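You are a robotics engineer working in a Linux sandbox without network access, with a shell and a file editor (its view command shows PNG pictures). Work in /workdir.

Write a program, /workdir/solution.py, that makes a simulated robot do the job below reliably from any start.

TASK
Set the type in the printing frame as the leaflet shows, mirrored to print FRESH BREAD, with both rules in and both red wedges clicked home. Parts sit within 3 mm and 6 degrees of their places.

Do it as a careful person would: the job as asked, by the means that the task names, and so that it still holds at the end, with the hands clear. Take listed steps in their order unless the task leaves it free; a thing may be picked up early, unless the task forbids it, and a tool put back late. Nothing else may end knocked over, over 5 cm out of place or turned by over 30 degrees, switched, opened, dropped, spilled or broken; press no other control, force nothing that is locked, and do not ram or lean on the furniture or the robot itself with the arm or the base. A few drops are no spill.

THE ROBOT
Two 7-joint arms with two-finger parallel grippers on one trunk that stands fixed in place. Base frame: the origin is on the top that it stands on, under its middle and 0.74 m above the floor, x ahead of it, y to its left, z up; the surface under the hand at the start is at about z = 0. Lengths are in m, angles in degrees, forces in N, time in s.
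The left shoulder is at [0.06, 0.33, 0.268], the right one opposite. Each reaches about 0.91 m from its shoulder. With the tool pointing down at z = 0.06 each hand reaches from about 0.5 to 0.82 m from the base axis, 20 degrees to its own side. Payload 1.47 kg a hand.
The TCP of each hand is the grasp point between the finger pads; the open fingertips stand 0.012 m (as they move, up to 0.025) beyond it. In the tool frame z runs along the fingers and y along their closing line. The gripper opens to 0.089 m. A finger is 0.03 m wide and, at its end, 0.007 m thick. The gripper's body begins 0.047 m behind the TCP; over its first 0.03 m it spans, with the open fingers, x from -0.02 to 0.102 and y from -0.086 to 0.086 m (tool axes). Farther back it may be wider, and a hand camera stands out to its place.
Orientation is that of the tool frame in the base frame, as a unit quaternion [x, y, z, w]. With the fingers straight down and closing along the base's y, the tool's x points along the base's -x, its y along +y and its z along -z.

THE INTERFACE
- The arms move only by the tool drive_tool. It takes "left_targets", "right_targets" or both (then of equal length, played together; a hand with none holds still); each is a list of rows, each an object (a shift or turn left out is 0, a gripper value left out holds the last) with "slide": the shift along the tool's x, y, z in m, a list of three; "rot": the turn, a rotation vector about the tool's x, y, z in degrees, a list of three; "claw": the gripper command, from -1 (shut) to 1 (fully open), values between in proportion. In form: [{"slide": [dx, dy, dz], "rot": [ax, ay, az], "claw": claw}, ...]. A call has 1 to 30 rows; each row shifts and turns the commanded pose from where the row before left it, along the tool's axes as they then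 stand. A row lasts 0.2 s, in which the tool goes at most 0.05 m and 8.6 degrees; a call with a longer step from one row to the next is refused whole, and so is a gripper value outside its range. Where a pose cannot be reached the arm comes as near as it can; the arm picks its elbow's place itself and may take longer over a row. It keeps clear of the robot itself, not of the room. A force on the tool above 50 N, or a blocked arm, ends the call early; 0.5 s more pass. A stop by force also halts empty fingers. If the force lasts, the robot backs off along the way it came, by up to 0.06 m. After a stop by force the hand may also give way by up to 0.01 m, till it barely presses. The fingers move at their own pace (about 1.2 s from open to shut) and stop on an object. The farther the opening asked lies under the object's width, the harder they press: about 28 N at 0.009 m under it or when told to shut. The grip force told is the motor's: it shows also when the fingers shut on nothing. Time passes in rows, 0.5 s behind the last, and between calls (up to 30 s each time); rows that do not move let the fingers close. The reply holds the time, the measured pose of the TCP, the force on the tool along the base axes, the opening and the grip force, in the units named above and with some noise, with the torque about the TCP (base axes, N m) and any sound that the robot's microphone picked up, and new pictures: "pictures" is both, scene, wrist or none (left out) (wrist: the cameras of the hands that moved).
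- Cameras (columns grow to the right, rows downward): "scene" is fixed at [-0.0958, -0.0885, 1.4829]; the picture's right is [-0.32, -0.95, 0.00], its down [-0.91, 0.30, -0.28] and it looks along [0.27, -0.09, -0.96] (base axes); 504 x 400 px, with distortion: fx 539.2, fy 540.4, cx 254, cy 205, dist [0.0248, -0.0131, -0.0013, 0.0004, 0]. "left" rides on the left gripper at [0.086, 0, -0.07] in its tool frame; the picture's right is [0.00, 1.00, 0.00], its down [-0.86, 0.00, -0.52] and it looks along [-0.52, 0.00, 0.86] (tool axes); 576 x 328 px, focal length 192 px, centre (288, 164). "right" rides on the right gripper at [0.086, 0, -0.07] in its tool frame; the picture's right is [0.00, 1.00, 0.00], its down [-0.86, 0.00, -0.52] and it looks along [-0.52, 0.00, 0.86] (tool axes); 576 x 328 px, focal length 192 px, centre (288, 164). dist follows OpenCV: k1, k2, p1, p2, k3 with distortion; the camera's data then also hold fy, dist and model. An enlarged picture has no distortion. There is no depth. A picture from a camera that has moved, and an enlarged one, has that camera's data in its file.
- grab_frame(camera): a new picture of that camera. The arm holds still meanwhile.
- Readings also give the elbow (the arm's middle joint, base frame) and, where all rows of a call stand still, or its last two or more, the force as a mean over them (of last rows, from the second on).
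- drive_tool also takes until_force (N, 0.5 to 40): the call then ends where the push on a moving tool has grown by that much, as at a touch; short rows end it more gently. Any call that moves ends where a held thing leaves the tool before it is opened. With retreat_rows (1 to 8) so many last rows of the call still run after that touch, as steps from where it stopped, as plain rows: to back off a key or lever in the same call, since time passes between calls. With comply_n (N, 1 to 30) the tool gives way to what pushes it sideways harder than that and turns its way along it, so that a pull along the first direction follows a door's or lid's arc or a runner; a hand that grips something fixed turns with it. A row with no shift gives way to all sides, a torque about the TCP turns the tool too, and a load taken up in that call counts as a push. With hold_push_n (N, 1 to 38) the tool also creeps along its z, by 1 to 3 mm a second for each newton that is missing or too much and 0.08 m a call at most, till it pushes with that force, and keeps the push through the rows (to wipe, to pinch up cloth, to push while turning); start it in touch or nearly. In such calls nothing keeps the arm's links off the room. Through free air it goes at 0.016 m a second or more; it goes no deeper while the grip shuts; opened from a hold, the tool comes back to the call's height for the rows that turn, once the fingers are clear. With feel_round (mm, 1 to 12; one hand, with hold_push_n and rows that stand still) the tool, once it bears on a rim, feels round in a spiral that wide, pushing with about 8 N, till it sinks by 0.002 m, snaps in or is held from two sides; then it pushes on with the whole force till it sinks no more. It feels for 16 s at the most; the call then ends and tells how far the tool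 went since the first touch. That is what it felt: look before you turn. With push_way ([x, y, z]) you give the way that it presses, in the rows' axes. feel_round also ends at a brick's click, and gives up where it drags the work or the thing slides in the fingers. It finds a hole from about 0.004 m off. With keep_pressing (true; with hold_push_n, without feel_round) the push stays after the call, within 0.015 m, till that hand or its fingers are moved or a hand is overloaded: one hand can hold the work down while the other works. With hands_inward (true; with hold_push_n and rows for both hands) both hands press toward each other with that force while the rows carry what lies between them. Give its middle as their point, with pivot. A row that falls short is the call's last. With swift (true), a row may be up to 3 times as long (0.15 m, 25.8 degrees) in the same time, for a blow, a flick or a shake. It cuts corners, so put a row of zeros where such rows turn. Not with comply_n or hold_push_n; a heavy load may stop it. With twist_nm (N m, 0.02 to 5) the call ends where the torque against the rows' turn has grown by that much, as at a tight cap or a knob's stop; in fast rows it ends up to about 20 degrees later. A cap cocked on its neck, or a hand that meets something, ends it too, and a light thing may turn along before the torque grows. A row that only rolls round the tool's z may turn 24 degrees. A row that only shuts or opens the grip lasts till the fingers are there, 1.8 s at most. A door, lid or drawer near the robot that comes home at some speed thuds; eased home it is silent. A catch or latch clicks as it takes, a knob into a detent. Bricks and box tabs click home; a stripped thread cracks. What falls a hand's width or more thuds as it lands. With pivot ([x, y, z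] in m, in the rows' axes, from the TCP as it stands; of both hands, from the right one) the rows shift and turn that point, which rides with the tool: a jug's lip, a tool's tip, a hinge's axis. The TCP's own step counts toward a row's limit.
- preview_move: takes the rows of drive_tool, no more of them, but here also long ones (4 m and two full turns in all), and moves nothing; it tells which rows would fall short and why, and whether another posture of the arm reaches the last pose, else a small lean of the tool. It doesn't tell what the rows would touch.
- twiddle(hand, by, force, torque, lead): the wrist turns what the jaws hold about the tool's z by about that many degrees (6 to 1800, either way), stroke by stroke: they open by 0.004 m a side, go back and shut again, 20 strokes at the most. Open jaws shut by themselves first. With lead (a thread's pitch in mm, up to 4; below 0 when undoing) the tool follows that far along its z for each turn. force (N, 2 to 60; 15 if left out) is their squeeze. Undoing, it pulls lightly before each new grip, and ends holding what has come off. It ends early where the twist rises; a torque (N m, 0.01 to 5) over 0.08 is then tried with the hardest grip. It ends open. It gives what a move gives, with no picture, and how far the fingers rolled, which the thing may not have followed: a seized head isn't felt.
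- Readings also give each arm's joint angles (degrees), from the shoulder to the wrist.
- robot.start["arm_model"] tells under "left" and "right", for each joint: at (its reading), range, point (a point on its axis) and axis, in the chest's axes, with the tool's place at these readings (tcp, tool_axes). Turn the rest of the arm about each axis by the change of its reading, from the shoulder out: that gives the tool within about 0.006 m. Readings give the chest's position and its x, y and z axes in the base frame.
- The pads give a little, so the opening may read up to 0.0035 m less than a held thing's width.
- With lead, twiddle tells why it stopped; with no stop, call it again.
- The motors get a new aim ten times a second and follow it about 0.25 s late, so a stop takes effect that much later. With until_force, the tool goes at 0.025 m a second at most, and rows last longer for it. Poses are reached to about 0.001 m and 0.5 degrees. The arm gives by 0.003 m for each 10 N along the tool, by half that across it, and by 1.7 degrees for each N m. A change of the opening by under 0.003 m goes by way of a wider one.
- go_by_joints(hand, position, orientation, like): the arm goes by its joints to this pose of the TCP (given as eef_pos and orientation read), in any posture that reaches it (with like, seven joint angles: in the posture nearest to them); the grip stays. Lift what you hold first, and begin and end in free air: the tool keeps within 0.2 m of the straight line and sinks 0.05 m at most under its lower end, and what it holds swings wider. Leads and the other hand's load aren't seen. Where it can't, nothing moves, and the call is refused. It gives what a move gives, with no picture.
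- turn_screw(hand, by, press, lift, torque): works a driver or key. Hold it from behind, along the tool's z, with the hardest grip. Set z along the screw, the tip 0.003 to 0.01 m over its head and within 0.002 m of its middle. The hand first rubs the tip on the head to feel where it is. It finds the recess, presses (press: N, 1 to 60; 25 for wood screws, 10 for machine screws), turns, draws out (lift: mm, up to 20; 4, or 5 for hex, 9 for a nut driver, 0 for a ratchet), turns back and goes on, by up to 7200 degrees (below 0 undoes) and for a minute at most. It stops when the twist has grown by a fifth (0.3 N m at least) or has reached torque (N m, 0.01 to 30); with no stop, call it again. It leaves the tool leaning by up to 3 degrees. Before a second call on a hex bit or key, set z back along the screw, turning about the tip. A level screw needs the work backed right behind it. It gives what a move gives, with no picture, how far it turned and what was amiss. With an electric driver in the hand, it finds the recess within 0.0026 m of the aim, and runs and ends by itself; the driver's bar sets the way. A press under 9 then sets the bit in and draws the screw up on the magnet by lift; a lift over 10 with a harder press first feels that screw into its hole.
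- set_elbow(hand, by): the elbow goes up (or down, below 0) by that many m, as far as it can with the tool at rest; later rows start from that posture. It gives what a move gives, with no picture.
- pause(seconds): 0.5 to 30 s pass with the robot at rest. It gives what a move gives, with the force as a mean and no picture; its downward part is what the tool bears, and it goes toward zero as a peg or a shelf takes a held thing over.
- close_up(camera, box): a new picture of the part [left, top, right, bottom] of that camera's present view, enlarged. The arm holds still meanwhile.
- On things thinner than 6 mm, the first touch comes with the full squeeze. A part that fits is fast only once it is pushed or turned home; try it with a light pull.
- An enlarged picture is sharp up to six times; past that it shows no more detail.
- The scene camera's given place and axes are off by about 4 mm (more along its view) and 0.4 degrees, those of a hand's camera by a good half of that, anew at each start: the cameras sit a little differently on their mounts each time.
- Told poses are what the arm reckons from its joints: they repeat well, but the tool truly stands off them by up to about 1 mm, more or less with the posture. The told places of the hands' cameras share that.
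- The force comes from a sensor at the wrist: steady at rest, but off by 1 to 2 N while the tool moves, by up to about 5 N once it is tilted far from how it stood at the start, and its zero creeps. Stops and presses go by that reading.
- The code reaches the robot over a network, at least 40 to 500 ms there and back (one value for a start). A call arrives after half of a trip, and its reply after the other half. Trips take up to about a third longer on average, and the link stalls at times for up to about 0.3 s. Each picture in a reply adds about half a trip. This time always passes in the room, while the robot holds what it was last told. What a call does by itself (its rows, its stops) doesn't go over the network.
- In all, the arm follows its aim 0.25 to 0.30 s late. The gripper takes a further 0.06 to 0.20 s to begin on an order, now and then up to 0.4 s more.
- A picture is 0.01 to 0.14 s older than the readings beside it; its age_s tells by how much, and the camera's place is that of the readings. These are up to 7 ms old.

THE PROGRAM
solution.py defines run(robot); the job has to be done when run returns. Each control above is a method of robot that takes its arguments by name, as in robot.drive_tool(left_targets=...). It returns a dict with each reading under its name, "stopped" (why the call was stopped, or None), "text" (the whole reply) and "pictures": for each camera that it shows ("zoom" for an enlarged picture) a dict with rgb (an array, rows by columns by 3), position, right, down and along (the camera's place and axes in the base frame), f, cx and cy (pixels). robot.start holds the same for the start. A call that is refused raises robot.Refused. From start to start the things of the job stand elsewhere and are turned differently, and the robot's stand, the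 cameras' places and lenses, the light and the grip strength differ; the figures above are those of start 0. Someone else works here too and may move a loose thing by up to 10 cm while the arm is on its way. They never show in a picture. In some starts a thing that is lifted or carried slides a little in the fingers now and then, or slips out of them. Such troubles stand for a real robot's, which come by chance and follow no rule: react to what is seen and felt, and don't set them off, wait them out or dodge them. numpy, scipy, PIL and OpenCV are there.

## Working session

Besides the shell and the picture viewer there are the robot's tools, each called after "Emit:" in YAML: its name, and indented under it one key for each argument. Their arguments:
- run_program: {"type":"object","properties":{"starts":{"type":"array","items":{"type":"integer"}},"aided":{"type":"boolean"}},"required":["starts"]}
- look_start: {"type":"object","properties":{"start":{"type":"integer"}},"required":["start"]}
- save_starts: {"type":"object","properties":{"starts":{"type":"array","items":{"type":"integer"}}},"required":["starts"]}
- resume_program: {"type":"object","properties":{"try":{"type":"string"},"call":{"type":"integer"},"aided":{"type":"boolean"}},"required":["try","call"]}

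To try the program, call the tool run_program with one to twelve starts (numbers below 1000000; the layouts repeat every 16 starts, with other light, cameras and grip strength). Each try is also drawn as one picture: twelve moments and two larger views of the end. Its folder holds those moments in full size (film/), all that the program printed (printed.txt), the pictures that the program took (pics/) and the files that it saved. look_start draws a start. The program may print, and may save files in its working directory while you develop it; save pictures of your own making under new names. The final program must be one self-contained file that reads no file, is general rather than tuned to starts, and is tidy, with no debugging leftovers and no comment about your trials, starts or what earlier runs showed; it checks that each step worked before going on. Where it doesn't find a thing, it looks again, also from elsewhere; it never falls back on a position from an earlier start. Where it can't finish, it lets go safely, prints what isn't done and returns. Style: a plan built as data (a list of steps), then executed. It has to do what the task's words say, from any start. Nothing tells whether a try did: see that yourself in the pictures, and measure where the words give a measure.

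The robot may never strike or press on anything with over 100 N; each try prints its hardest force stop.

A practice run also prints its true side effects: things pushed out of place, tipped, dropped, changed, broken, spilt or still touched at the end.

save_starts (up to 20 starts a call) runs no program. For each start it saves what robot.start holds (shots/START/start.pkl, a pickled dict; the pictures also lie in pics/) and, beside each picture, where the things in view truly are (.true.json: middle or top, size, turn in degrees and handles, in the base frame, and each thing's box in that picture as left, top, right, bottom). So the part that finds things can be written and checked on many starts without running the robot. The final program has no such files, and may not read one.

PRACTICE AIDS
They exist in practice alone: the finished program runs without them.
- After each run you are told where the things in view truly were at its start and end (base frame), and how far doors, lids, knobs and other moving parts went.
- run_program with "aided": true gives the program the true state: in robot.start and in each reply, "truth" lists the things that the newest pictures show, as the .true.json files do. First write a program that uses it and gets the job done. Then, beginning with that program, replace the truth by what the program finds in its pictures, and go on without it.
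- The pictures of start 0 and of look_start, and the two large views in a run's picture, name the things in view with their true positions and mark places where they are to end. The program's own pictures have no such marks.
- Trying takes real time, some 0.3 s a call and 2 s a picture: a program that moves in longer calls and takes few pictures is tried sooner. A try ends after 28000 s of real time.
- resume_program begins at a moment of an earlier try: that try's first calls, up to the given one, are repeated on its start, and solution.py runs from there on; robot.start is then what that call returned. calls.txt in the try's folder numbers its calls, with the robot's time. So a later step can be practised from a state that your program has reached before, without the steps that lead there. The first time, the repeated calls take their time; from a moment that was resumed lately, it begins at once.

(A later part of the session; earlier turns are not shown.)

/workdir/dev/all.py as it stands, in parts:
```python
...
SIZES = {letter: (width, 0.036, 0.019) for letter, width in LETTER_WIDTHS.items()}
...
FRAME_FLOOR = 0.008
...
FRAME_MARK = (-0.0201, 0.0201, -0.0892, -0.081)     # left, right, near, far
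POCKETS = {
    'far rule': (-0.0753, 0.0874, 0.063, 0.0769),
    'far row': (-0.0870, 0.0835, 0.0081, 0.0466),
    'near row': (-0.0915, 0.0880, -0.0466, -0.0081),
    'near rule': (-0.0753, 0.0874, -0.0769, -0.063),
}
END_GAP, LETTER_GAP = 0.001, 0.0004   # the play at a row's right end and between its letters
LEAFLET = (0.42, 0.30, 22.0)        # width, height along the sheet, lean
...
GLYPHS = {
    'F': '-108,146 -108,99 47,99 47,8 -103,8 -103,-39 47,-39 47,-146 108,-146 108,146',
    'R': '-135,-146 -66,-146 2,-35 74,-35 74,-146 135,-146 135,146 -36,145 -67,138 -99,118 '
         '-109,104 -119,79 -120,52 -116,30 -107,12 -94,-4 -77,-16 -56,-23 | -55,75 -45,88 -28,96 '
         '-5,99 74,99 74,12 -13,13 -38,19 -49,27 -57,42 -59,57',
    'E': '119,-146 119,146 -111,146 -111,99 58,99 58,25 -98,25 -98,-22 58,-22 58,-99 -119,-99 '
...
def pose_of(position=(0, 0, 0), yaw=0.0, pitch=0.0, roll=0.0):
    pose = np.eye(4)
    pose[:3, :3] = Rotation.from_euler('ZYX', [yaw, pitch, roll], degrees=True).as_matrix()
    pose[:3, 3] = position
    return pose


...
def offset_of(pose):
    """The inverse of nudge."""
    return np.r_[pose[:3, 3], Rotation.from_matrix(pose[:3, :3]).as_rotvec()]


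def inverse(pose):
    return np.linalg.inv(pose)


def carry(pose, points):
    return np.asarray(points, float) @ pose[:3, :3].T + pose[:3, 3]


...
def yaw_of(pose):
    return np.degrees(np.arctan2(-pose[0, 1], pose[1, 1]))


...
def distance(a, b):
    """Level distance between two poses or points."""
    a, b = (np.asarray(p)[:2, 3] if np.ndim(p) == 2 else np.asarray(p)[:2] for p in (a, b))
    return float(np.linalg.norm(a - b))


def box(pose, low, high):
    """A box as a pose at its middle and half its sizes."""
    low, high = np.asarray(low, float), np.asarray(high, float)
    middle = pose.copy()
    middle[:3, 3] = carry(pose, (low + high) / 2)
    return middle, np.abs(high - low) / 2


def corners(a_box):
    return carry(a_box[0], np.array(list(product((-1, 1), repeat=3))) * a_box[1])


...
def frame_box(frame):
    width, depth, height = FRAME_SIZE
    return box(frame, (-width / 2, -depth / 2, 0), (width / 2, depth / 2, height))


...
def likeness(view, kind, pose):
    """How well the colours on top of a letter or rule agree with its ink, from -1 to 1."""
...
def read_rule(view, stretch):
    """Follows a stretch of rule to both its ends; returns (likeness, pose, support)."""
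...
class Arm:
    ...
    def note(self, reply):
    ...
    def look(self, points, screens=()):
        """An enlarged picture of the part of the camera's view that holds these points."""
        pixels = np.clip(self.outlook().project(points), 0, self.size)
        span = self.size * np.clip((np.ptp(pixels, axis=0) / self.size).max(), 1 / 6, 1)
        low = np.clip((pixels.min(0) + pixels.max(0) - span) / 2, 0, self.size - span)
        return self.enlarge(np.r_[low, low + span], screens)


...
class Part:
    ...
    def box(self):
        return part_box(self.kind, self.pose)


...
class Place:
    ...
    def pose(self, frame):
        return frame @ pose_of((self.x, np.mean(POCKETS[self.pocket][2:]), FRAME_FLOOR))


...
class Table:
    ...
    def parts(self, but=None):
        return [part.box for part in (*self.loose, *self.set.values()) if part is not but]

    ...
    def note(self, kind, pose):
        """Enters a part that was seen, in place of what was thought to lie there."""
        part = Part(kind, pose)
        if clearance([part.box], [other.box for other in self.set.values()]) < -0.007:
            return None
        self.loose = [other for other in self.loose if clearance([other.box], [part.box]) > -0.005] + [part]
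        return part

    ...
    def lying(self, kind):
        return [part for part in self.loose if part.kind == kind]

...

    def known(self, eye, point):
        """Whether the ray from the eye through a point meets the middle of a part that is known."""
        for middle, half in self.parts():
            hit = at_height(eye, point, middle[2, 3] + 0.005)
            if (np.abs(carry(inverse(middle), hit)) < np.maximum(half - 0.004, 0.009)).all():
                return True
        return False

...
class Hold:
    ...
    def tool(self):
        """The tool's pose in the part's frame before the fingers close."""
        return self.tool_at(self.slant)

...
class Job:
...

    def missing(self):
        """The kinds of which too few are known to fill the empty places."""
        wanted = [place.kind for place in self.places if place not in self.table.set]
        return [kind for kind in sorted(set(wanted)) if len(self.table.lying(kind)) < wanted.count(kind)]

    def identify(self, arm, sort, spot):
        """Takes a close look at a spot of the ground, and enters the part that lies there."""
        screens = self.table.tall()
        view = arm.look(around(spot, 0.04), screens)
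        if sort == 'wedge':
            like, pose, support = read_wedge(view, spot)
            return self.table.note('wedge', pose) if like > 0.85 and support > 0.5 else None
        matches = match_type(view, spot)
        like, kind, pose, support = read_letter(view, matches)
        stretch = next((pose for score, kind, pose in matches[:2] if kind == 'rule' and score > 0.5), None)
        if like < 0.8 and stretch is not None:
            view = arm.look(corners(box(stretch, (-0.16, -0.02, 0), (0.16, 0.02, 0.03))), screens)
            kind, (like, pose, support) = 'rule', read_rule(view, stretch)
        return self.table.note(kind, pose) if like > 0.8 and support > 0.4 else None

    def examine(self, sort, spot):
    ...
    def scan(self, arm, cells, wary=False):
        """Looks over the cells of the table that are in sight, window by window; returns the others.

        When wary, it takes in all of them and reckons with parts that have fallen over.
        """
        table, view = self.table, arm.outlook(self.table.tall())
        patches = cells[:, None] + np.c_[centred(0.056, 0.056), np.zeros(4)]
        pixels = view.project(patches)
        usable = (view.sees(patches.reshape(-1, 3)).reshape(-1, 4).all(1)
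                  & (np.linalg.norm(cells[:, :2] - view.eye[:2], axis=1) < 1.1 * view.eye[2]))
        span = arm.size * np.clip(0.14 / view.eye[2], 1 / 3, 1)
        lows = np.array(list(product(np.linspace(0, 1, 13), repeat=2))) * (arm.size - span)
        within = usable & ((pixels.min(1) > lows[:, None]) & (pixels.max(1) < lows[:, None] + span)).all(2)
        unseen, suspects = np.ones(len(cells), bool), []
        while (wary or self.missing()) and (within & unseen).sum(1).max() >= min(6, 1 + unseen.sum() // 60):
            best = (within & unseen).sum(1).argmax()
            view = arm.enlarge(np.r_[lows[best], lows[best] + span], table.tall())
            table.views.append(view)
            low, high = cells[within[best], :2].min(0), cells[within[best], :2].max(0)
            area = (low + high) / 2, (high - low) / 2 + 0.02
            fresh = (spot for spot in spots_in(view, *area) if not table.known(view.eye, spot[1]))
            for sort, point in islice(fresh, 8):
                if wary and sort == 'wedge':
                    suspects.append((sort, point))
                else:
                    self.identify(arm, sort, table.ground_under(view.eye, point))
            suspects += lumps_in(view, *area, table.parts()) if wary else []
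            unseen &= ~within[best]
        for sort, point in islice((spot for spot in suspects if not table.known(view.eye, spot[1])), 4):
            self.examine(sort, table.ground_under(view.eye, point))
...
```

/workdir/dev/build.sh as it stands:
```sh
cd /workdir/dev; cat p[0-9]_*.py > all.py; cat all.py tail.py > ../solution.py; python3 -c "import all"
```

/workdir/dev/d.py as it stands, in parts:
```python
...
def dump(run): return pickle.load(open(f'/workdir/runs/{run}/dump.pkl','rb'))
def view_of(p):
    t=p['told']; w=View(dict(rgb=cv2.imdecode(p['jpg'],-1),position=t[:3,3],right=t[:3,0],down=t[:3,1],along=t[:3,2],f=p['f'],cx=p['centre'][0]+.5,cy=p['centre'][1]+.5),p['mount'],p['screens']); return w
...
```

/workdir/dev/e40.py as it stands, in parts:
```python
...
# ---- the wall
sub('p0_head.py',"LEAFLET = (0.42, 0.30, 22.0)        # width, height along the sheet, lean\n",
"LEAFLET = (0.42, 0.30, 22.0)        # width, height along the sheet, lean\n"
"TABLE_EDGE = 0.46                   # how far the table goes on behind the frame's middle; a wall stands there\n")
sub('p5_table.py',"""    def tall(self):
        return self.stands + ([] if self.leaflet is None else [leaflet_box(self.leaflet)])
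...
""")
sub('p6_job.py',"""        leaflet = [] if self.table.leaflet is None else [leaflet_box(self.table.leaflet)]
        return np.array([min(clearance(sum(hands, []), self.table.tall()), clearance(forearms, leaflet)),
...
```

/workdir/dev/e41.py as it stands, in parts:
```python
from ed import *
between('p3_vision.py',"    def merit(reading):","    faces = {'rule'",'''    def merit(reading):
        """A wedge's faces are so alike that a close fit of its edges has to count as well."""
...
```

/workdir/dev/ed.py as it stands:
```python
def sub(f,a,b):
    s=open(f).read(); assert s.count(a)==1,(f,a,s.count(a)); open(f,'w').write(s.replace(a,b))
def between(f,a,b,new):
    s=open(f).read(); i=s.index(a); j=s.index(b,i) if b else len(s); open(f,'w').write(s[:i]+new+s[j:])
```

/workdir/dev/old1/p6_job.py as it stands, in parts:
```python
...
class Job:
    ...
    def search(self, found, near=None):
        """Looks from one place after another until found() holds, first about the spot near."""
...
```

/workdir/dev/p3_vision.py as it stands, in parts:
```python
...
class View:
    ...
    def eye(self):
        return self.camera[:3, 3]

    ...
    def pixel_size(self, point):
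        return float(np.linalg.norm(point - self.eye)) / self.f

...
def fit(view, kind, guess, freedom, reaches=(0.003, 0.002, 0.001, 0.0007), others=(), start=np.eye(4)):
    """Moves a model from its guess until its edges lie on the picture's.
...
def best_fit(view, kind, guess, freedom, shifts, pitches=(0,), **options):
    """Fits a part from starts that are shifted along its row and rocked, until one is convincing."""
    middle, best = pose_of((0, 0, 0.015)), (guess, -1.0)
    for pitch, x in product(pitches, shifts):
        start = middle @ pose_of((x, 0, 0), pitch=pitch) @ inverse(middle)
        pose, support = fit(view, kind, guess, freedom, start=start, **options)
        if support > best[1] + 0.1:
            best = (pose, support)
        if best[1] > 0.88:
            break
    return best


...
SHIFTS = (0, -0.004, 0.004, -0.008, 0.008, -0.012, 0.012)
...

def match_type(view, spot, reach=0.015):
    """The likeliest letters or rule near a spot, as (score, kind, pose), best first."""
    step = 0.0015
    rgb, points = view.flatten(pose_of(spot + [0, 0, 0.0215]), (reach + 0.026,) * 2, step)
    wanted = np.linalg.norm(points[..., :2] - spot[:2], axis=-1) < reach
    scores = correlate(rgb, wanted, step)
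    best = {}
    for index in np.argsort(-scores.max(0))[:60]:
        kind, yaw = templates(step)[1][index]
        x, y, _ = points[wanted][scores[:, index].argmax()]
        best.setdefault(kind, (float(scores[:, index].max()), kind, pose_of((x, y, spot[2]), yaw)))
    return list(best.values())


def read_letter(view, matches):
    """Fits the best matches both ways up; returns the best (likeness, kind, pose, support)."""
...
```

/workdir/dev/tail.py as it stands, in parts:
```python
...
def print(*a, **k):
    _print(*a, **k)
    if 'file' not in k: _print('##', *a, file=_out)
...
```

View /tmp/a.png

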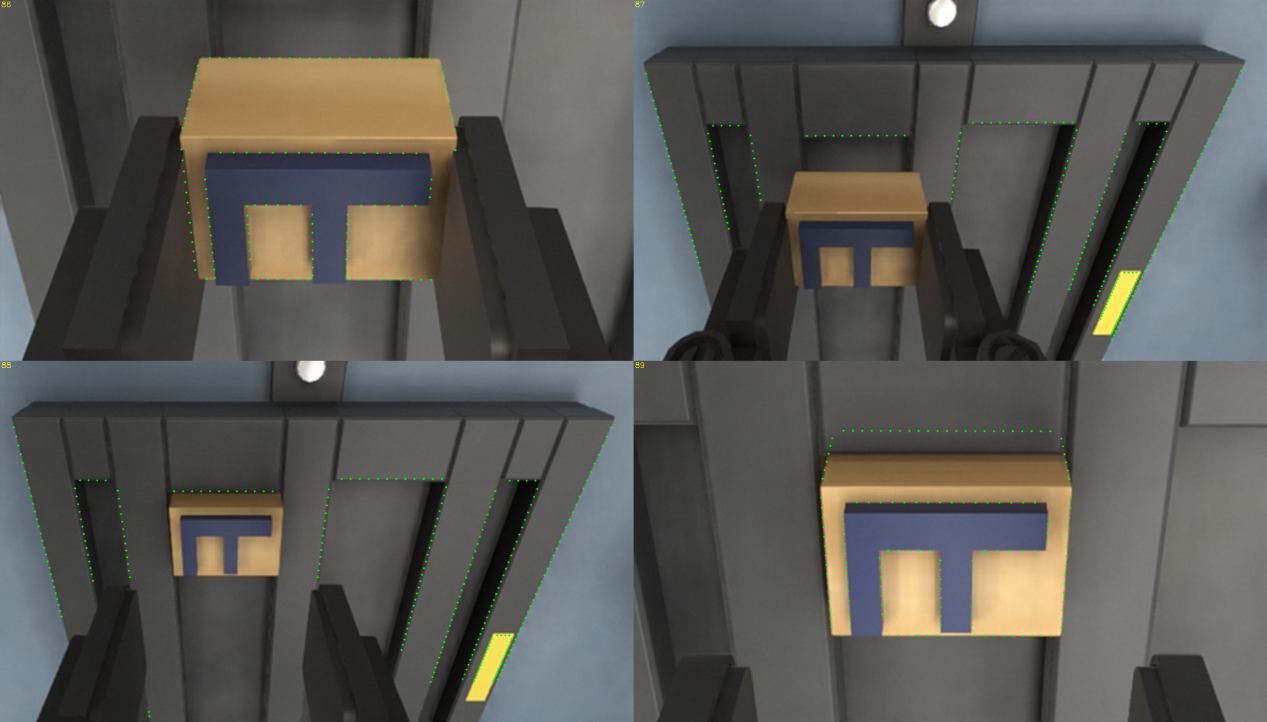

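```bash
cd /workdir/runs; python3 - <<'E'
import glob,re
for f in sorted(glob.glob('02[123]_*/log.txt')):
    L=open(f).read().split('\n')
    for i,l in enumerate(L):
        if 'feel_round' in l:
            j=max(k for k in range(i) if L[k].startswith('> insert'))
            sl=[x for x in L[j:i] if 'sight_load' in x][-1]; sf=[x for x in L[j:i] if 'sight_frame' in x][-1]
            print(f[:12],L[j][9:45].split(')')[0].ljust(34),re.search(r'<.*?>',L[i-1]).group(0),re.search(r'went since the first touch: (\[.*?\])',l).group(1) if 'went since' in l else l[80:200], '| load',re.search(r'\[.*?\]',sl).group(0),'frame',re.search(r'\[.*?\]',sf).group(0),sf[-4:], re.search(r'F \[.*?\]',l).group(0))
E
```

```text
021_start107 (right, the S in the far row       <0.3387 -0.1738 0.0542 y-89.8 t179.7> [-0.0016, -0.0012, -0.0094] | load [ 0.55 -0.82  0.11] frame [ 0.08 -0.19  0.17] 0.89 F [-0.3, -0.3, 1.0]
021_start108 (left, the A in the near row       <0.2834 0.0240 0.0533 y-89.4 t179.5> [-0.0009, 0.0074, 0.0001] | load [ 0.19 -0.91 -0.15] frame [-0.03  0.41  0.43] 0.84 F [3.5, 1.0, 3.0]
021_start109 (right, the R in the far row       <0.3382 -0.1313 0.0551 y-90.0 t167.6> [-0.0018, -0.0016, -0.0086] | load [-2.06  0.27 -0.08] frame [-0.15  0.12 -0.17] 0.72 F [-0.4, -0.4, 1.1]
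021_start109 (right, the E in the far row       <0.3375 -0.1032 0.0532 y-89.8 t179.5> [-0.0017, 0.0003, -0.0001] | load [-0.58 -0.16  0.25] frame [ 0.08  0.02 -0.04] 0.85 F [-0.1, -0.7, 1.6]
021_start109 (left, the S in the far row        <0.3383 -0.0732 0.0546 y-90.2 t179.6> [-0.001, 0.0014, -0.0095] | load [ 0.37  0.48 -0.93] frame [-0.46  0.87 -0.51] 0.68 F [-0.1, 0.2, 1.0]
021_start110 (right, the E in the far row       <0.3376 -0.1036 0.0538 y-89.9 t179.7> [-0.0017, 0.0008, 0.0005] | load [ 0.04 -0.34 -0.22] frame [-0.31  0.05  0.25] 0.88 F [1.4, -0.2, 0.9]
021_start111 (right, the F in the far row       <0.2372 -0.1614 0.0534 y-90.0 t179.0> [-0.002, 0.0026, 0.0004] | load [-0.3  -0.33 -0.32] frame [-0.07 -0.15 -0.03] 0.74 F [1.2, -0.9, 0.6]
022_start112 (right, the R in the far row       <0.3390 -0.2359 0.0543 y-90.0 t179.0> [-0.0008, -0.0004, -0.01] | load [-0.08 -0.24  0.46] frame [ 0.2  -0.31  0.26] 0.88 F [-0.2, 0.1, 0.9]
022_start112 (right, the H in the far row       <0.3384 -0.1430 0.0571 y-89.8 t178.5> [-0.0009, -0.001, -0.01] | load [ 0.87 -0.13 -3.13] frame [-0.14 -0.58  0.03] 0.86 F [-0.2, 0.0, 1.5]
022_start113 (left, the S in the far row        <0.2873 0.1751 0.0534 y90.1 t179.7> [-0.001, 0.001, -0.0004] | load [-0.57  0.77 -0.14] frame [ 0.17  0.52 -0.21] 0.85 F [-0.6, -3.0, 8.3]
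022_start113 (left, the D in the near row       <0.2331 0.2072 0.0529 y89.6 t179.6> [-0.0007, 0.0011, -0.0005] | load [-1.3   0.26  0.1 ] frame [0.51 0.39 0.06] 0.99 F [1.2, -0.3, 4.0]
022_start114 (right, the F in the far row       <0.3378 -0.2624 0.0537 y90.2 t179.5> [-0.0003, 0.0022, -0.0009] | load [-0.44  0.54 -0.27] frame [ 0.02 -0.37  0.07] 0.53 F [-0.6, 0.2, 1.1]
022_start114 (right, the H in the far row       <0.3384 -0.1459 0.0538 y90.1 t179.8> [-0.0018, -0.0014, -0.0099] | load [-0.66 -0.19  0.46] frame [ 1.02  0.13 -0.26] 0.87 F [0.3, -0.5, 0.5]
022_start115 (left, the E in the far row        <0.3368 0.1950 0.0542 y90.3 t179.5> [-0.0007, 0.0018, -0.0003] | load [-1.33 -0.79 -0.48] frame [ 0.06 -0.63  0.39] 0.83 F [-1.1, 2.8, 6.7]
022_start115 (left, the S in the far row        <0.3369 0.2268 0.0539 y-89.6 t179.8> [-0.0016, -0.0004, -0.0004] | load [-0.31  0.17  0.11] frame [-1.07 -0.22  0.34] 0.82 F [1.7, -0.3, 7.1]
022_start125 (right, the F in the far row       <0.3378 -0.1630 0.0540 y90.2 t179.5> [-0.0018, 0.0017, -0.0004] | load [-1.42  0.1   0.17] frame [-0.46 -0.22 -0.06] 0.64 F [0.2, 0.5, 1.0]
022_start125 (right, the R in the far row       <0.3384 -0.1295 0.0544 y-89.7 t167.7> [-0.0016, -0.0012, -0.0078] | load [0.14 0.38 0.35] frame [-0.11  0.02 -0.03] 0.85 F [0.1, 0.5, 0.8]
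022_start125 (right, the H in the far row       <0.3379 -0.0454 0.0542 y-89.4 t179.2> [-0.0004, -0.0011, -0.0094] | load [-1.94  0.25  0.02] frame [ 0.01 -0.19 -0.3 ] 0.75 F [-0.3, 0.3, 0.3]
023_start132 (left, the H in the far row        <0.3379 0.0558 0.0545 y90.2 t179.4> [-0.0014, 0.0013, -0.0095] | load [ 1.   -0.18 -0.31] frame [1.22 0.26 0.  ] 0.87 F [-0.1, 0.5, 1.2]
023_start132 (right, the rule in the near slot  <0.2399 -0.0100 0.0549 y-90.0 t179.1> [-0.0005, 0.0046, -0.0044] | load [-4.15  0.12  1.51] frame [ 0.03  0.11 -0.13] 0.83 F [0.5, -0.7, 0.6]
023_start134 (right, the F in the far row       <0.3381 -0.1107 0.0542 y89.7 t179.5> [-0.0015, -0.0045, -0.0097] | load [ 0.25 -1.07 -0.07] frame [-0.82  0.16 -0.03] 0.33 F [1.0, 0.2, 0.5]
023_start134 (right, the H in the far row       <0.3380 0.0003 0.0545 y-90.1 t168.2> [-0.0012, -0.0018, -0.0078] | load [-0.92 -0.66  0.4 ] frame [-0.1   0.1   0.16] 0.81 F [1.2, -0.5, 1.1]
023_start134 (right, the rule in the near slot  <0.2405 -0.0499 0.0560 y-90.1 t168.8> [-0.0001, 0.0, -0.0004] | load [ 0.22 -0.37 -1.56] frame [0.39 0.3  0.1 ] 0.76 F [-0.5, -0.6, 0.4]
023_start135 (left, the rule in the near slot   <0.2399 -0.0056 0.0518 y90.1 t179.4> [-0.0011, 0.0017, 0.0002] | load [-0.83  0.45  1.71] frame [-0.63  0.24  0.01] 0.72 F [9.3, -0.9, 4.0]
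023_start137 (right, the F in the far row       <0.2879 -0.1108 0.0556 y-89.7 t178.2> [-0.0002, -0.0007, -0.0088] | load [ 0.04 -0.18 -1.73] frame [ 0.   -0.2   0.17] 0.76 F [0.1, -0.1, 0.4]
023_start137 (right, the R in the far row       <0.2887 -0.0833 0.0553 y90.2 t179.6> [-0.0014, -0.0014, -0.0092] | load [ 0.96 -1.38 -0.45] frame [-0.26  0.14  0.17] 0.72 F [0.2, -0.5, 1.4]
023_start137 (left, the S in the far row        <0.2879 -0.0254 0.0531 y90.3 t179.4> [-0.0002, 0.0002, -0.0091] | load [-0.76 -0.55  0.8 ] frame [ 0.39 -0.17  0.09] 0.87 F [-0.5, 1.1, 0.4]
023_start138 (left, the R in the far row        <0.3372 0.0653 0.0535 y89.5 t179.9> [-0.0002, 0.0045, -0.0008] | load [0.56 0.14 0.04] frame [-0.39  0.12 -0.11] 0.68 F [-5.6, 2.7, 10.4]
023_start138 (left, the S in the far row        <0.3380 0.1243 0.0538 y89.8 t179.2> [-0.0015, 0.0009, -0.0001] | load [ 0.17  0.34 -0.16] frame [ 0.68  0.13 -0.12] 0.87 F [0.7, -0.3, 0.3]
023_start139 (right, the R in the far row       <0.3375 -0.2347 0.0546 y89.8 t180.0> [-0.0011, -0.0004, -0.0101] | load [-0.43 -0.34  0.21] frame [-0.49  0.17  0.05] 0.61 F [0.0, -0.3, 0.4]
023_start139 (right, the S in the far row       <0.3375 -0.1736 0.0544 y-90.0 t179.4> [-0.0016, -0.0012, 0.0001] | load [ 0.29 -0.27 -0.65] frame [-0.13  0.65  0.42] 0.80 F [0.5, 0.2, -0.4]
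023_start140 (left, the E in the far row        <0.3373 -0.0046 0.0543 y-89.7 t179.5> [0.0003, -0.0001, -0.0083] | load [-1.93 -0.37 -0.61] frame [-1.3  -0.15  0.01] 0.83 F [-0.7, 0.7, 0.8]
```

```bash
cd /workdir/dev; cat > t41.py <<'E'
from d import *
import re,os
rows=[]
for f in sorted(glob.glob('/workdir/runs/02[123]_*/log.txt')):
    run=f.split('/')[-2]
    if not os.path.exists(f[:-7]+'dump.pkl'): continue
    L=open(f).read().split('\n'); D=dump(run)
    fits={(x[0],x[2]):x for x in D['fits'] if not isinstance(x[2],list)}
    for i,l in enumerate(L):
        if l.startswith('> insert'): place=l; side=l.split('(')[1].split(',')[0]
        if 'fit sight_load' in l: nl=int(re.search(r'pic (\d+)',l).group(1))
        if 'fit sight_frame' in l: nf=int(re.search(r'pic (\d+)',l).group(1))
        if l.strip().startswith('settle') and i+1<len(L) and 'until_force' in L[i+1]:
            m=re.search(r'the (\w+) in the (\w+) (\w+)',place); kind,row=m.group(1),m.group(2)
            t=np.array(re.search(r'<(\S+) (\S+) (\S+) y',L[i+1]).groups(),float)
            st=np.array(re.search(r'settle \[(.*?)\]',l).group(1).split(),float)
            load=fits[('sight_load',nl)][4]; fr=fits[('sight_frame',nf)][4]; tool=D['pics'][nl]['tool']
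            p=carry(inverse(fr),load[:3,3]+t-tool[:3,3])
            c=np.mean(POCKETS[row+(' rule' if kind=='rule' else ' row')][2:])
            hit='feel_round' in L[i+2]
            F=np.array(re.search(r'F \[(.*?)\]',L[i+1]).group(1).split(','),float)
            seated=[x for x in L[i:i+14] if 'fit shows_seated' in x]
            ys=np.nan
            if seated:
                n=int(re.search(r'pic (\d+)',seated[0]).group(1)); n2=[int(re.search(r'pic (\d+)',x).group(1)) for x in L[i:i+14] if 'fit sight_frame' in x][-1]
                ps=fits[('shows_seated',n)][4]; ys=(carry(inverse(fits[('sight_frame',n2)][4]),carry(ps,(0,0,0.012)))[1]-c)*1000
            rows.append((run,side,'letter' if kind in GLYPHS else kind,row,(p[1]-c)*1000,hit,F[0],ys,round(yaw_of(tool))>0))
for k in ('letter','wedge','rule'):
  for row in ('far','near'):
    for hit in (False,True):
        r=[x for x in rows if x[2]==k and x[3]==row and x[5]==hit]
        if r:
            y=np.array([x[4] for x in r]); ys=np.array([x[7] for x in r])
            print(k,row,'hit' if hit else 'ok ',len(r),'y mean %.2f sd %.2f'%(y.mean(),y.std()),np.percentile(y,[0,10,50,90,100]),'Fx %.2f'%np.mean([x[6] for x in r]),'seated',np.nanpercentile(ys,[0,10,50,90,100]) if np.isfinite(ys).any() else '')
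for side in ('left','right'):
  for pos in (False,True):
    for row in ('far','near'):
        r=[x for x in rows if x[2]=='letter' and x[3]==row and x[1]==side and x[8]==pos]
        print(side,'yaw+' if pos else 'yaw-',row,len(r),'hits',sum(x[5] for x in r),'y %.2f'%np.mean([x[4] for x in r]),'seated %.2f'%np.nanmean([x[7] for x in r if not x[5]]))
E
python3 t41.py
```

```text
letter far ok  78 y mean -0.07 sd 0.34 [-0.93 -0.51 -0.07  0.42  0.63] Fx -0.19 seated [-0.91 -0.46  0.01  0.22  0.42]
letter far hit 27 y mean 0.22 sd 0.37 [-0.45 -0.16  0.17  0.72  1.1 ] Fx -0.45 seated [-1.07 -0.98 -0.83  0.06  0.17]
letter near ok  100 y mean -0.01 sd 0.27 [-0.51 -0.37  0.    0.29  0.98] Fx -0.03 seated [-0.62 -0.34 -0.05  0.59  0.79]
letter near hit 2 y mean 0.19 sd 0.03 [0.15 0.16 0.19 0.21 0.22] Fx -0.45 seated [-0.18 -0.17 -0.13 -0.09 -0.08]
wedge far ok  20 y mean 0.01 sd 0.39 [-1.06 -0.3   0.12  0.41  0.46] Fx -0.28 seated [-0.45 -0.44 -0.31 -0.22 -0.21]
wedge near ok  19 y mean 0.16 sd 0.42 [-0.42 -0.24 -0.03  0.72  1.13] Fx -0.06 seated [-0.01  0.12  0.26  0.75  0.94]
rule far ok  19 y mean 0.07 sd 0.32 [-0.56 -0.36  0.05  0.54  0.71] Fx -0.14 seated [-1.07 -0.55  0.05  0.36  0.72]
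rule near ok  16 y mean 0.01 sd 0.37 [-0.84 -0.36 -0.01  0.47  0.53] Fx -0.04 seated [-0.51 -0.22  0.22  0.51  1.41]
rule near hit 3 y mean 0.06 sd 0.03 [0.03 0.04 0.05 0.09 0.1 ] Fx -0.23 seated [-0.37 -0.24  0.25  0.46  0.51]
left yaw- far 8 hits 3 y -0.06 seated 0.12
left yaw- near 21 hits 1 y -0.07 seated 0.05
left yaw+ far 32 hits 6 y 0.04 seated 0.01
left yaw+ near 29 hits 1 y 0.00 seated 0.07
right yaw- far 43 hits 12 y -0.05 seated -0.14
right yaw- near 33 hits 0 y -0.03 seated 0.04
right yaw+ far 22 hits 6 y 0.07 seated -0.07
right yaw+ near 19 hits 0 y 0.11 seated -0.03
```

```bash
cd /workdir/dev; python3 d.py 023_start142 130,131,132,133 2 0.55; grep -n -B22 "^## Trouble" ../runs/023_start142/log.txt | cut -c1-200; python3 - <<'E'
from d import *
D=dump('023_start142')
for n in (130,131,132,133): p=D['pics'][n]; print(n,p['tool'][:3,3]*1000,p['told'][:3,3]*1000)
E
```

```text
163-    drive 7 {'until_force': 4} <0.2828 -0.1393 0.0452 y90.5 t179.4> F [-0.4, 0.4, 0.5] w 0.036 row 4 (right hand): TOUCH 
164-  < insert  -> Part(R <0.2829 -0.1400 0.0091 y-89.6 t0.1>)
165-    fit sight_frame frame pic 127 [-0.39  0.35 -0.05] [-0.03 -0.    0.03] sup 0.75
166-    fit shows_seated R pic 128 [-0.13 -0.26 -0.52] [-0.21 -0.63  0.06] sup 1.00
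167-  < sits_well (right, the R in the near row) -> True
168-> set_part (the E in the near row) t=422 cpu=31 sw [20, 62]
169-> find_parts (None) t=428 cpu=31 sw [20, 4]
170-> pick (Move(2.2 right Hold(kind='E', face='foot', turn=0, pitch=0, slant=0, depth=0.007, slide=0.0) <0.5039 0.0140 -0.0013 y96.0 t0.0> <0.2821 -0.1100 0.0080 y-90.0 t0.0>)) t=428 cpu=31 sw [20, 4
171-  < identify (right, type, [ 0.5   0.01 -0.  ]) -> Part(E <0.5033 0.0137 -0.0002 y96.0 t0.2>)
172-    drive 6 {'until_force': 6} <0.5035 0.0113 0.0360 y95.9 t179.9> F [-0.3, 0.0, 0.3] w 0.0469  
173-> insert (right, the E in the near row) t=445 cpu=32 sw [20, 42]
174-    fit sight_load E pic 130 [ 1.37 -0.05  0.31] [-0.21  0.65 -0.21] sup 0.89
175-    fit sight_frame frame pic 131 [-0.56  0.59  0.24] [-0.12 -0.01  0.03] sup 1.00
176-    drive 4 {'until_force': 6} <0.2829 -0.1021 0.0589 y-89.7 t179.5> F [-0.2, 0.3, -0.1] w 0.036  
177-    settle [-0.15  0.26 -0.55] [ 0.26  0.17 -0.1 ] 0.0s
178-    drive 10 {'until_force': 8} <0.2827 -0.1018 0.0467 y-89.7 t179.5> F [-0.4, 0.1, -0.1] w 0.036  
179-    drive 5 {'until_force': 5} <0.2829 -0.1058 0.0464 y-89.6 t179.4> F [-0.3, 0.2, -0.1] w 0.036  
180-    drive 7 {'until_force': 4} <0.2830 -0.1057 0.0444 y-89.7 t179.5> F [-0.2, -0.2, 0.8] w 0.036 row 4 (right hand): TOUCH 
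181-  < insert  -> Part(E <0.2830 -0.1096 0.0083 y-89.9 t0.3>)
182-    fit sight_frame frame pic 132 [-0.49  0.56  0.3 ] [-0.15 -0.04  0.06] sup 1.00
183-    fit shows_seated E pic 133 [ 2.46 -0.39  0.6 ] [-0.4  -0.76  0.06] sup 1.00
184-  < sits_well (right, the E in the near row) -> False
185:## Trouble with the E in the near row: it does not sit as it should.
130 [ 282.2 -108.4   76.6] [282.1 -23.1 146.2]
131 [ 282.2 -108.4   76.6] [282.3 -23.1 146.2]
132 [ 282.4 -106.3   89.6] [281.8 -20.3 158.6]
133 [ 282.4 -106.3   89.6] [282.  -20.2 158.5]
```

View /tmp/a.png

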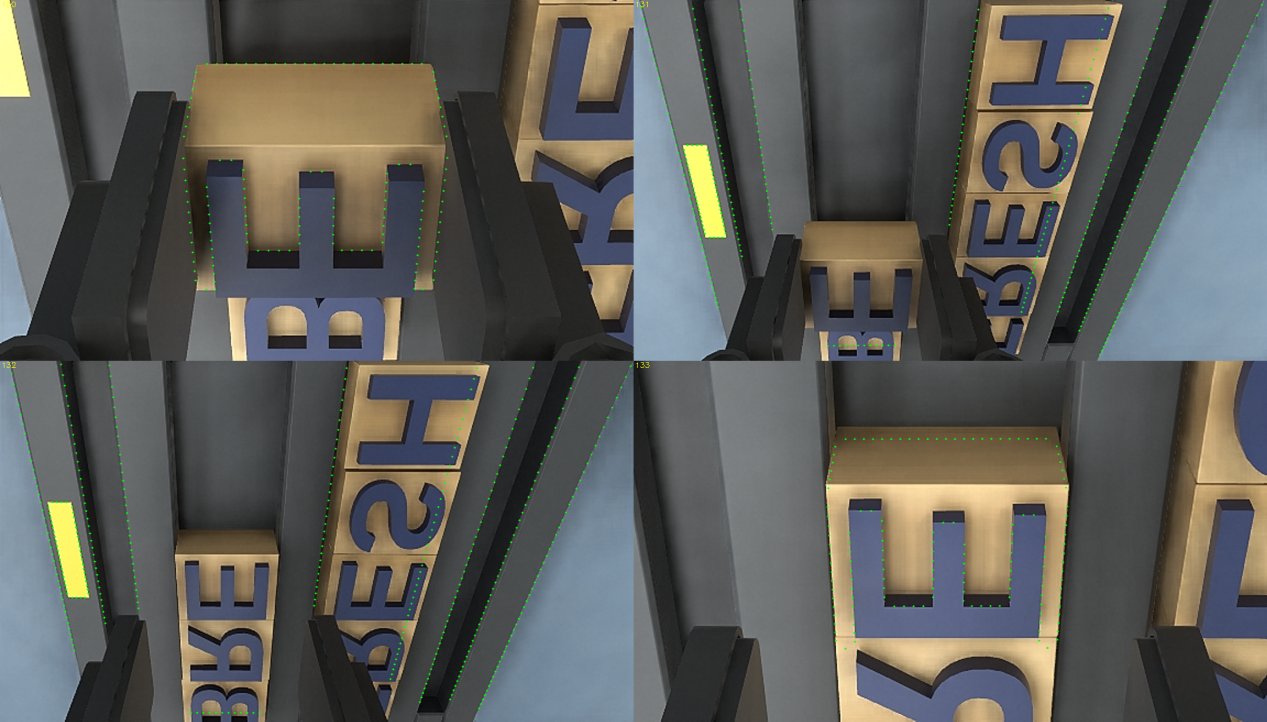

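```bash
cd /workdir/dev; cat > t42.py <<'E'
from d import *
import os
from multiprocessing import Pool
def one(run):
    D=dump(run); out=[]
    for who,kind,n,guess,pose,sup in D['fits']:
        if who in('sight_load','shows_seated') and kind in GLYPHS:
            w=view_of(D['pics'][n]); out.append((likeness(w,kind,pose),run,who,kind,n,sup,offset_of(inverse(guess)@pose)[:3]*1000))
    return out
runs=[f.split('/')[-2] for f in sorted(glob.glob('/workdir/runs/02[123]_*/dump.pkl'))]
with Pool(6) as p: R=sum(p.map(one,runs),[])
for who in ('sight_load','shows_seated'):
    r=sorted([x for x in R if x[2]==who],key=lambda x:x[0]); print(who,len(r),np.percentile([x[0] for x in r],[0,2,5,10,50,90])*100)
    for x in r[:16]: print('  %.3f'%x[0],*x[1:5],'%.2f'%x[5],x[6])
E
nproc; time python3 t42.py
```

```text
2
sight_load 208 [13.21 83.26 85.8  86.5  89.84 92.3 ]
  0.132 022_start115 sight_load B 125 0.00 [ 0.66  0.66 -0.75]
  0.819 023_start137 sight_load H 121 0.75 [-0.77 -0.53 -0.04]
  0.827 023_start132 sight_load R 100 0.78 [1.02 0.02 0.71]
  0.828 023_start140 sight_load R 127 0.98 [-0.96 -0.71  1.25]
  0.832 021_start106 sight_load R 159 0.85 [-0.47 -0.01 -0.16]
  0.836 023_start132 sight_load R 125 0.79 [0.11 0.13 0.52]
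  0.838 023_start137 sight_load R 106 0.98 [ 0.96 -1.38 -0.45]
  0.847 023_start132 sight_load F 95 0.90 [ 0.25  0.12 -0.05]
  0.852 021_start106 sight_load R 127 0.82 [ 1.52 -0.19  0.38]
  0.853 021_start106 sight_load F 122 0.80 [ 1.41 -0.02 -1.1 ]
  0.858 023_start133 sight_load D 162 0.94 [ 0.5   0.14 -0.51]
  0.858 021_start106 sight_load H 149 0.75 [ 0.7  -0.23  0.69]
  0.860 023_start133 sight_load H 136 0.75 [ 0.05 -0.17  0.52]
  0.860 023_start140 sight_load R 102 0.82 [-0.43 -0.46 -0.02]
  0.861 023_start138 sight_load R 139 0.79 [-0.54  0.43  0.59]
  0.862 023_start133 sight_load R 120 0.84 [ 0.63 -0.45 -2.52]
shows_seated 397 [76.92 95.19 96.16 96.54 97.53 98.17]
  0.769 023_start142 shows_seated E 133 1.00 [ 2.46 -0.39  0.6 ]
  0.938 023_start135 shows_seated E 176 0.99 [ 1.42  0.5  -0.68]
  0.940 022_start112 shows_seated D 146 0.57 [ 0.14 -0.32 -0.87]
  0.946 023_start142 shows_seated H 174 0.91 [-1.29 -0.02 -0.31]
  0.946 022_start112 shows_seated H 146 0.86 [ 0.25 -0.76 -0.77]
  0.951 021_start106 shows_seated F 201 1.00 [ 0.78  0.28 -0.2 ]
  0.951 023_start142 shows_seated D 174 0.92 [-0.28 -0.08 -0.23]
  0.951 022_start112 shows_seated E 146 1.00 [-0.27  0.45 -0.45]
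  0.952 022_start114 shows_seated H 138 0.86 [-1.03  0.7  -0.16]
  0.953 022_start112 shows_seated F 146 0.90 [ 0.34 -0.56 -0.77]
  0.954 022_start112 shows_seated E 146 0.93 [ 0.6  -1.66 -0.89]
  0.955 021_start106 shows_seated E 201 1.00 [0.06 0.06 0.01]
  0.956 022_start114 shows_seated D 138 0.66 [-0.12 -0.13 -0.77]
  0.956 022_start113 shows_seated E 187 1.00 [ 0.72 -0.19 -0.37]
  0.957 023_start139 shows_seated H 146 0.86 [-0.66  0.16 -0.08]
  0.958 021_start106 shows_seated R 201 0.92 [ 0.4  -0.06 -0.01]
real	0m5.298s
user	0m9.152s
sys	0m0.639s
```

```bash
cd /workdir/dev; python3 - <<'E'
from ed import *
sub('p3_vision.py','''    middle, best = pose_of((0, 0, 0.015)), (guess, -1.0)
    for pitch, x in product(pitches, shifts):
        start = middle @ pose_of((x, 0, 0), pitch=pitch) @ inverse(middle)
        pose, support = fit(view, kind, guess, freedom, start=start, **options)
        if support > best[1] + 0.1:
            best = (pose, support)
        if best[1] > 0.88:
            break
    return best
''','''    middle, best, highest = pose_of((0, 0, 0.015)), (guess, 0.0), -np.inf
    for pitch, x in product(pitches, shifts):
        start = middle @ pose_of((x, 0, 0), pitch=pitch) @ inverse(middle)
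        pose, support = fit(view, kind, guess, freedom, start=start, **options)
        like = likeness(view, kind, pose) if kind in GLYPHS else 1.0
        if support + 2 * like > highest + 0.1:
            best, highest = (pose, support), support + 2 * like
            if support > 0.88 and like > 0.8:
                break
    return best
''')
sub('p3_vision.py','''def match_type(view, spot, reach=0.015):
    """The likeliest letters or rule near a spot, as (score, kind, pose), best first."""
    step = 0.0015
''','''def match_type(view, spot, reach=0.015):
    """The likeliest letters or rule near a spot, as (score, kind, pose), best first."""
    step = 0.0015
''')
E
sh build.sh
cat > t43.py <<'E'
from d import *
from multiprocessing import Pool
def one(run):
    D=dump(run); out=[]
    for n,p in enumerate(D['pics']):
        if p['who'][1]!='identify' or (n and D['pics'][n-1]['who'][1]=='identify' and p['f']<900): continue
        w=view_of(p)
        ray=w.camera[:3,:3]@np.r_[(np.array(w.rgb.shape[1::-1])/2-w.centre)/w.f,1]
        s=w.eye+ray*((0.015-w.eye[2])/ray[2]); s[2]=0.002
        if w.eye[2]<0.2 or s[0]>0.58: continue
        m=match_type(w,s); a=read_letter(w,m)
        if a[1] is None: continue
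        s2=m[0][2][:3,3]; b=read_letter(w,match_type(w,s2)) if distance(s,s2)>0.008 else a
        out.append((run,n,round(distance(s,s2)*1000),a[1],a[0],a[3],b[1],b[0],b[3],round(w.pixel_size(s)*1000,2)))
    return out
runs=[f.split('/')[-2] for f in sorted(glob.glob('/workdir/runs/02[23]_*/dump.pkl'))]
with Pool(2) as p: R=sum(p.map(one,runs),[])
print(len(R),np.histogram([x[7] for x in R],[0,.5,.6,.7,.75,.8,.83,.86,.88,.9,.92,.94,.96,1]))
for x in sorted(R,key=lambda x:x[4]):
    if 0.72<x[4]<0.92 or x[3]!=x[6] and x[7]>0.7: print(*['%.2f'%y if isinstance(y,float) else y for y in x])
D=dump('023_start142'); f=[x for x in D['fits'] if x[2]==133][0]; w=view_of(D['pics'][133])
p,s=best_fit(w,'E',f[3],(0.003, 0.002, 0.002, 2, 2, 3), SHIFTS,others=[frame_box(D['frame'])]); print(offset_of(inverse(f[3])@p)[:3]*1000,s)
E
time python3 t43.py
```

```text
308 (array([ 11,  37,  43,   1,   0,   0,   0,   0,   0,   0,   0,  16, 200]), array([0.  , 0.5 , 0.6 , 0.7 , 0.75, 0.8 , 0.83, 0.86, 0.88, 0.9 , 0.92, 0.94, 0.96, 1.  ]))
023_start134 31 15 F 0.54 0.07 K 0.98 0.84 0.41
023_start132 24 12 A 0.61 0.02 K 0.98 0.86 0.53
023_start136 56 14 R 0.65 0.57 H 0.98 0.95 0.42
023_start142 26 15 R 0.66 0.51 H 0.97 0.98 0.54
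023_start136 87 14 O 0.83 0.53 D 0.97 1.00 0.37
[-0.05 -0.32  0.42] 0.875
real	0m39.904s
user	1m17.755s
sys	0m0.288s
```

```bash
cd /workdir/dev; sed -e 's/if w.eye\[2\]<0.2 or s\[0\]>0.58: continue/if w.eye[2]>=0.2 or s[0]>0.58: continue/' -e 's/0.72<x\[4\]<0.92/0.7<x[4]<0.93/' -e 's/02\[23\]_/02[0123]_/' t43.py | head -n -2 > t44.py; time python3 t44.py
```

```text
234 (array([ 12,  11,  10,   6,   0,   0,   0,   1,   0,   4,  10,  32, 148]), array([0.  , 0.5 , 0.6 , 0.7 , 0.75, 0.8 , 0.83, 0.86, 0.88, 0.9 , 0.92, 0.94, 0.96, 1.  ]))
022_start114 117 11 F 0.64 0.13 P 0.72 0.14 0.28
023_start142 157 12 F 0.66 0.12 P 0.71 0.10 0.37
023_start132 145 8 F 0.67 0.12 P 0.72 0.14 0.31
022_start114 110 12 F 0.68 0.13 P 0.73 0.12 0.26
023_start137 152 15 P 0.74 0.11 P 0.73 0.07 0.29
023_start137 105 5 R 0.88 1.00 R 0.88 1.00 0.29
021_start106 148 4 H 0.90 1.00 H 0.90 1.00 0.38
023_start132 135 8 A 0.92 0.75 A 0.92 0.75 0.30
021_start107 115 5 E 0.92 0.91 E 0.92 0.91 0.33
021_start106 163 10 E 0.92 1.00 E 0.92 1.00 0.31
021_start110 156 5 B 0.92 1.00 B 0.92 1.00 0.30
023_start140 136 14 A 0.92 0.98 A 0.92 0.98 0.32
023_start137 125 6 B 0.93 0.97 B 0.93 0.97 0.29
023_start135 116 6 B 0.93 0.97 B 0.93 0.97 0.32
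real	0m34.441s
user	1m7.298s
sys	0m0.415s
```

```bash
cd /workdir/dev; python3 - <<'E'
from ed import *
sub('p6_job.py','''        matches = match_type(view, spot)
        like, kind, pose, support = read_letter(view, matches)
''','''        matches = match_type(view, spot)
        if distance(matches[0][2], spot) > 0.008:
            matches = match_type(view, matches[0][2][:3, 3])
        like, kind, pose, support = read_letter(view, matches)
''')
sub('p6_job.py','''        if like < 0.8 and stretch is not None:
            view = arm.look(corners(box(stretch, (-0.16, -0.02, 0), (0.16, 0.02, 0.03))), screens)
            kind, (like, pose, support) = 'rule', read_rule(view, stretch)
        return self.table.note(kind, pose) if like > 0.8 and support > 0.4 else None
''','''        if like > 0.86 and support > 0.4:
            return self.table.note(kind, pose)
        if stretch is None:
            return None
        view = arm.look(corners(box(stretch, (-0.16, -0.02, 0), (0.16, 0.02, 0.03))), screens)
        like, pose, support = read_rule(view, stretch)
        return self.table.note('rule', pose) if like > 0.8 and support > 0.4 else None
''')
sub('p6_job.py','''    def missing(self):
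        """The kinds of which too few are known to fill the empty places."""
        wanted = [place.kind for place in self.places if place not in self.table.set]
        return [kind for kind in sorted(set(wanted)) if len(self.table.lying(kind)) < wanted.count(kind)]
''','''    def surplus(self, kind):
        """How many more loose parts of a kind are known than the empty places need."""
        wanted = [place for place in self.places if place.kind == kind and place not in self.table.set]
        return len(self.table.lying(kind)) - len(wanted)

    def missing(self):
        return [kind for kind in SIZES if self.surplus(kind) < 0]
''')
sub('p6_job.py','''        When wary, it takes in all of them and reckons with parts that have fallen over.
''','''        When wary, it takes in all of them, and reckons with parts that have fallen over or were misread.
''')
sub('p6_job.py','''        unseen, suspects = np.ones(len(cells), bool), []
''','''        unseen, suspects = np.ones(len(cells), bool), []
        doubted = [part for part in table.loose if wary and self.surplus(part.kind) > 0]
''')
sub('p6_job.py','''if not table.known(view.eye, spot[1]))
            for sort, point in islice(fresh, 8):''','''if not table.known(view.eye, spot[1], doubted))
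            for sort, point in islice(fresh, 8):''')
sub('p5_table.py','''    def known(self, eye, point):
        """Whether the ray from the eye through a point meets the middle of a part that is known."""
        for middle, half in self.parts():
''','''    def known(self, eye, point, doubted=()):
        """Whether the ray from the eye through a point meets the middle of a part that is known for sure."""
        for middle, half in (part.box for part in (*self.loose, *self.set.values()) if part not in doubted):
''')
sub('p5_table.py','''pose_of((self.x, np.mean(POCKETS[self.pocket][2:]), FRAME_FLOOR))''','''pose_of((self.x, MIDLINES[self.pocket], FRAME_FLOOR))''')
sub('p0_head.py','''POCKETS = {
''','''POCKETS = {                         # their rims as they show
''')
sub('p0_head.py','''END_GAP, LETTER_GAP''','''MIDLINES = {'far rule': 0.0699, 'far row': 0.0267, 'near row': -0.0273, 'near rule': -0.0702}
END_GAP, LETTER_GAP''')
E
sh build.sh; awk 'length>120' all.py
```

```text
(no output)
```

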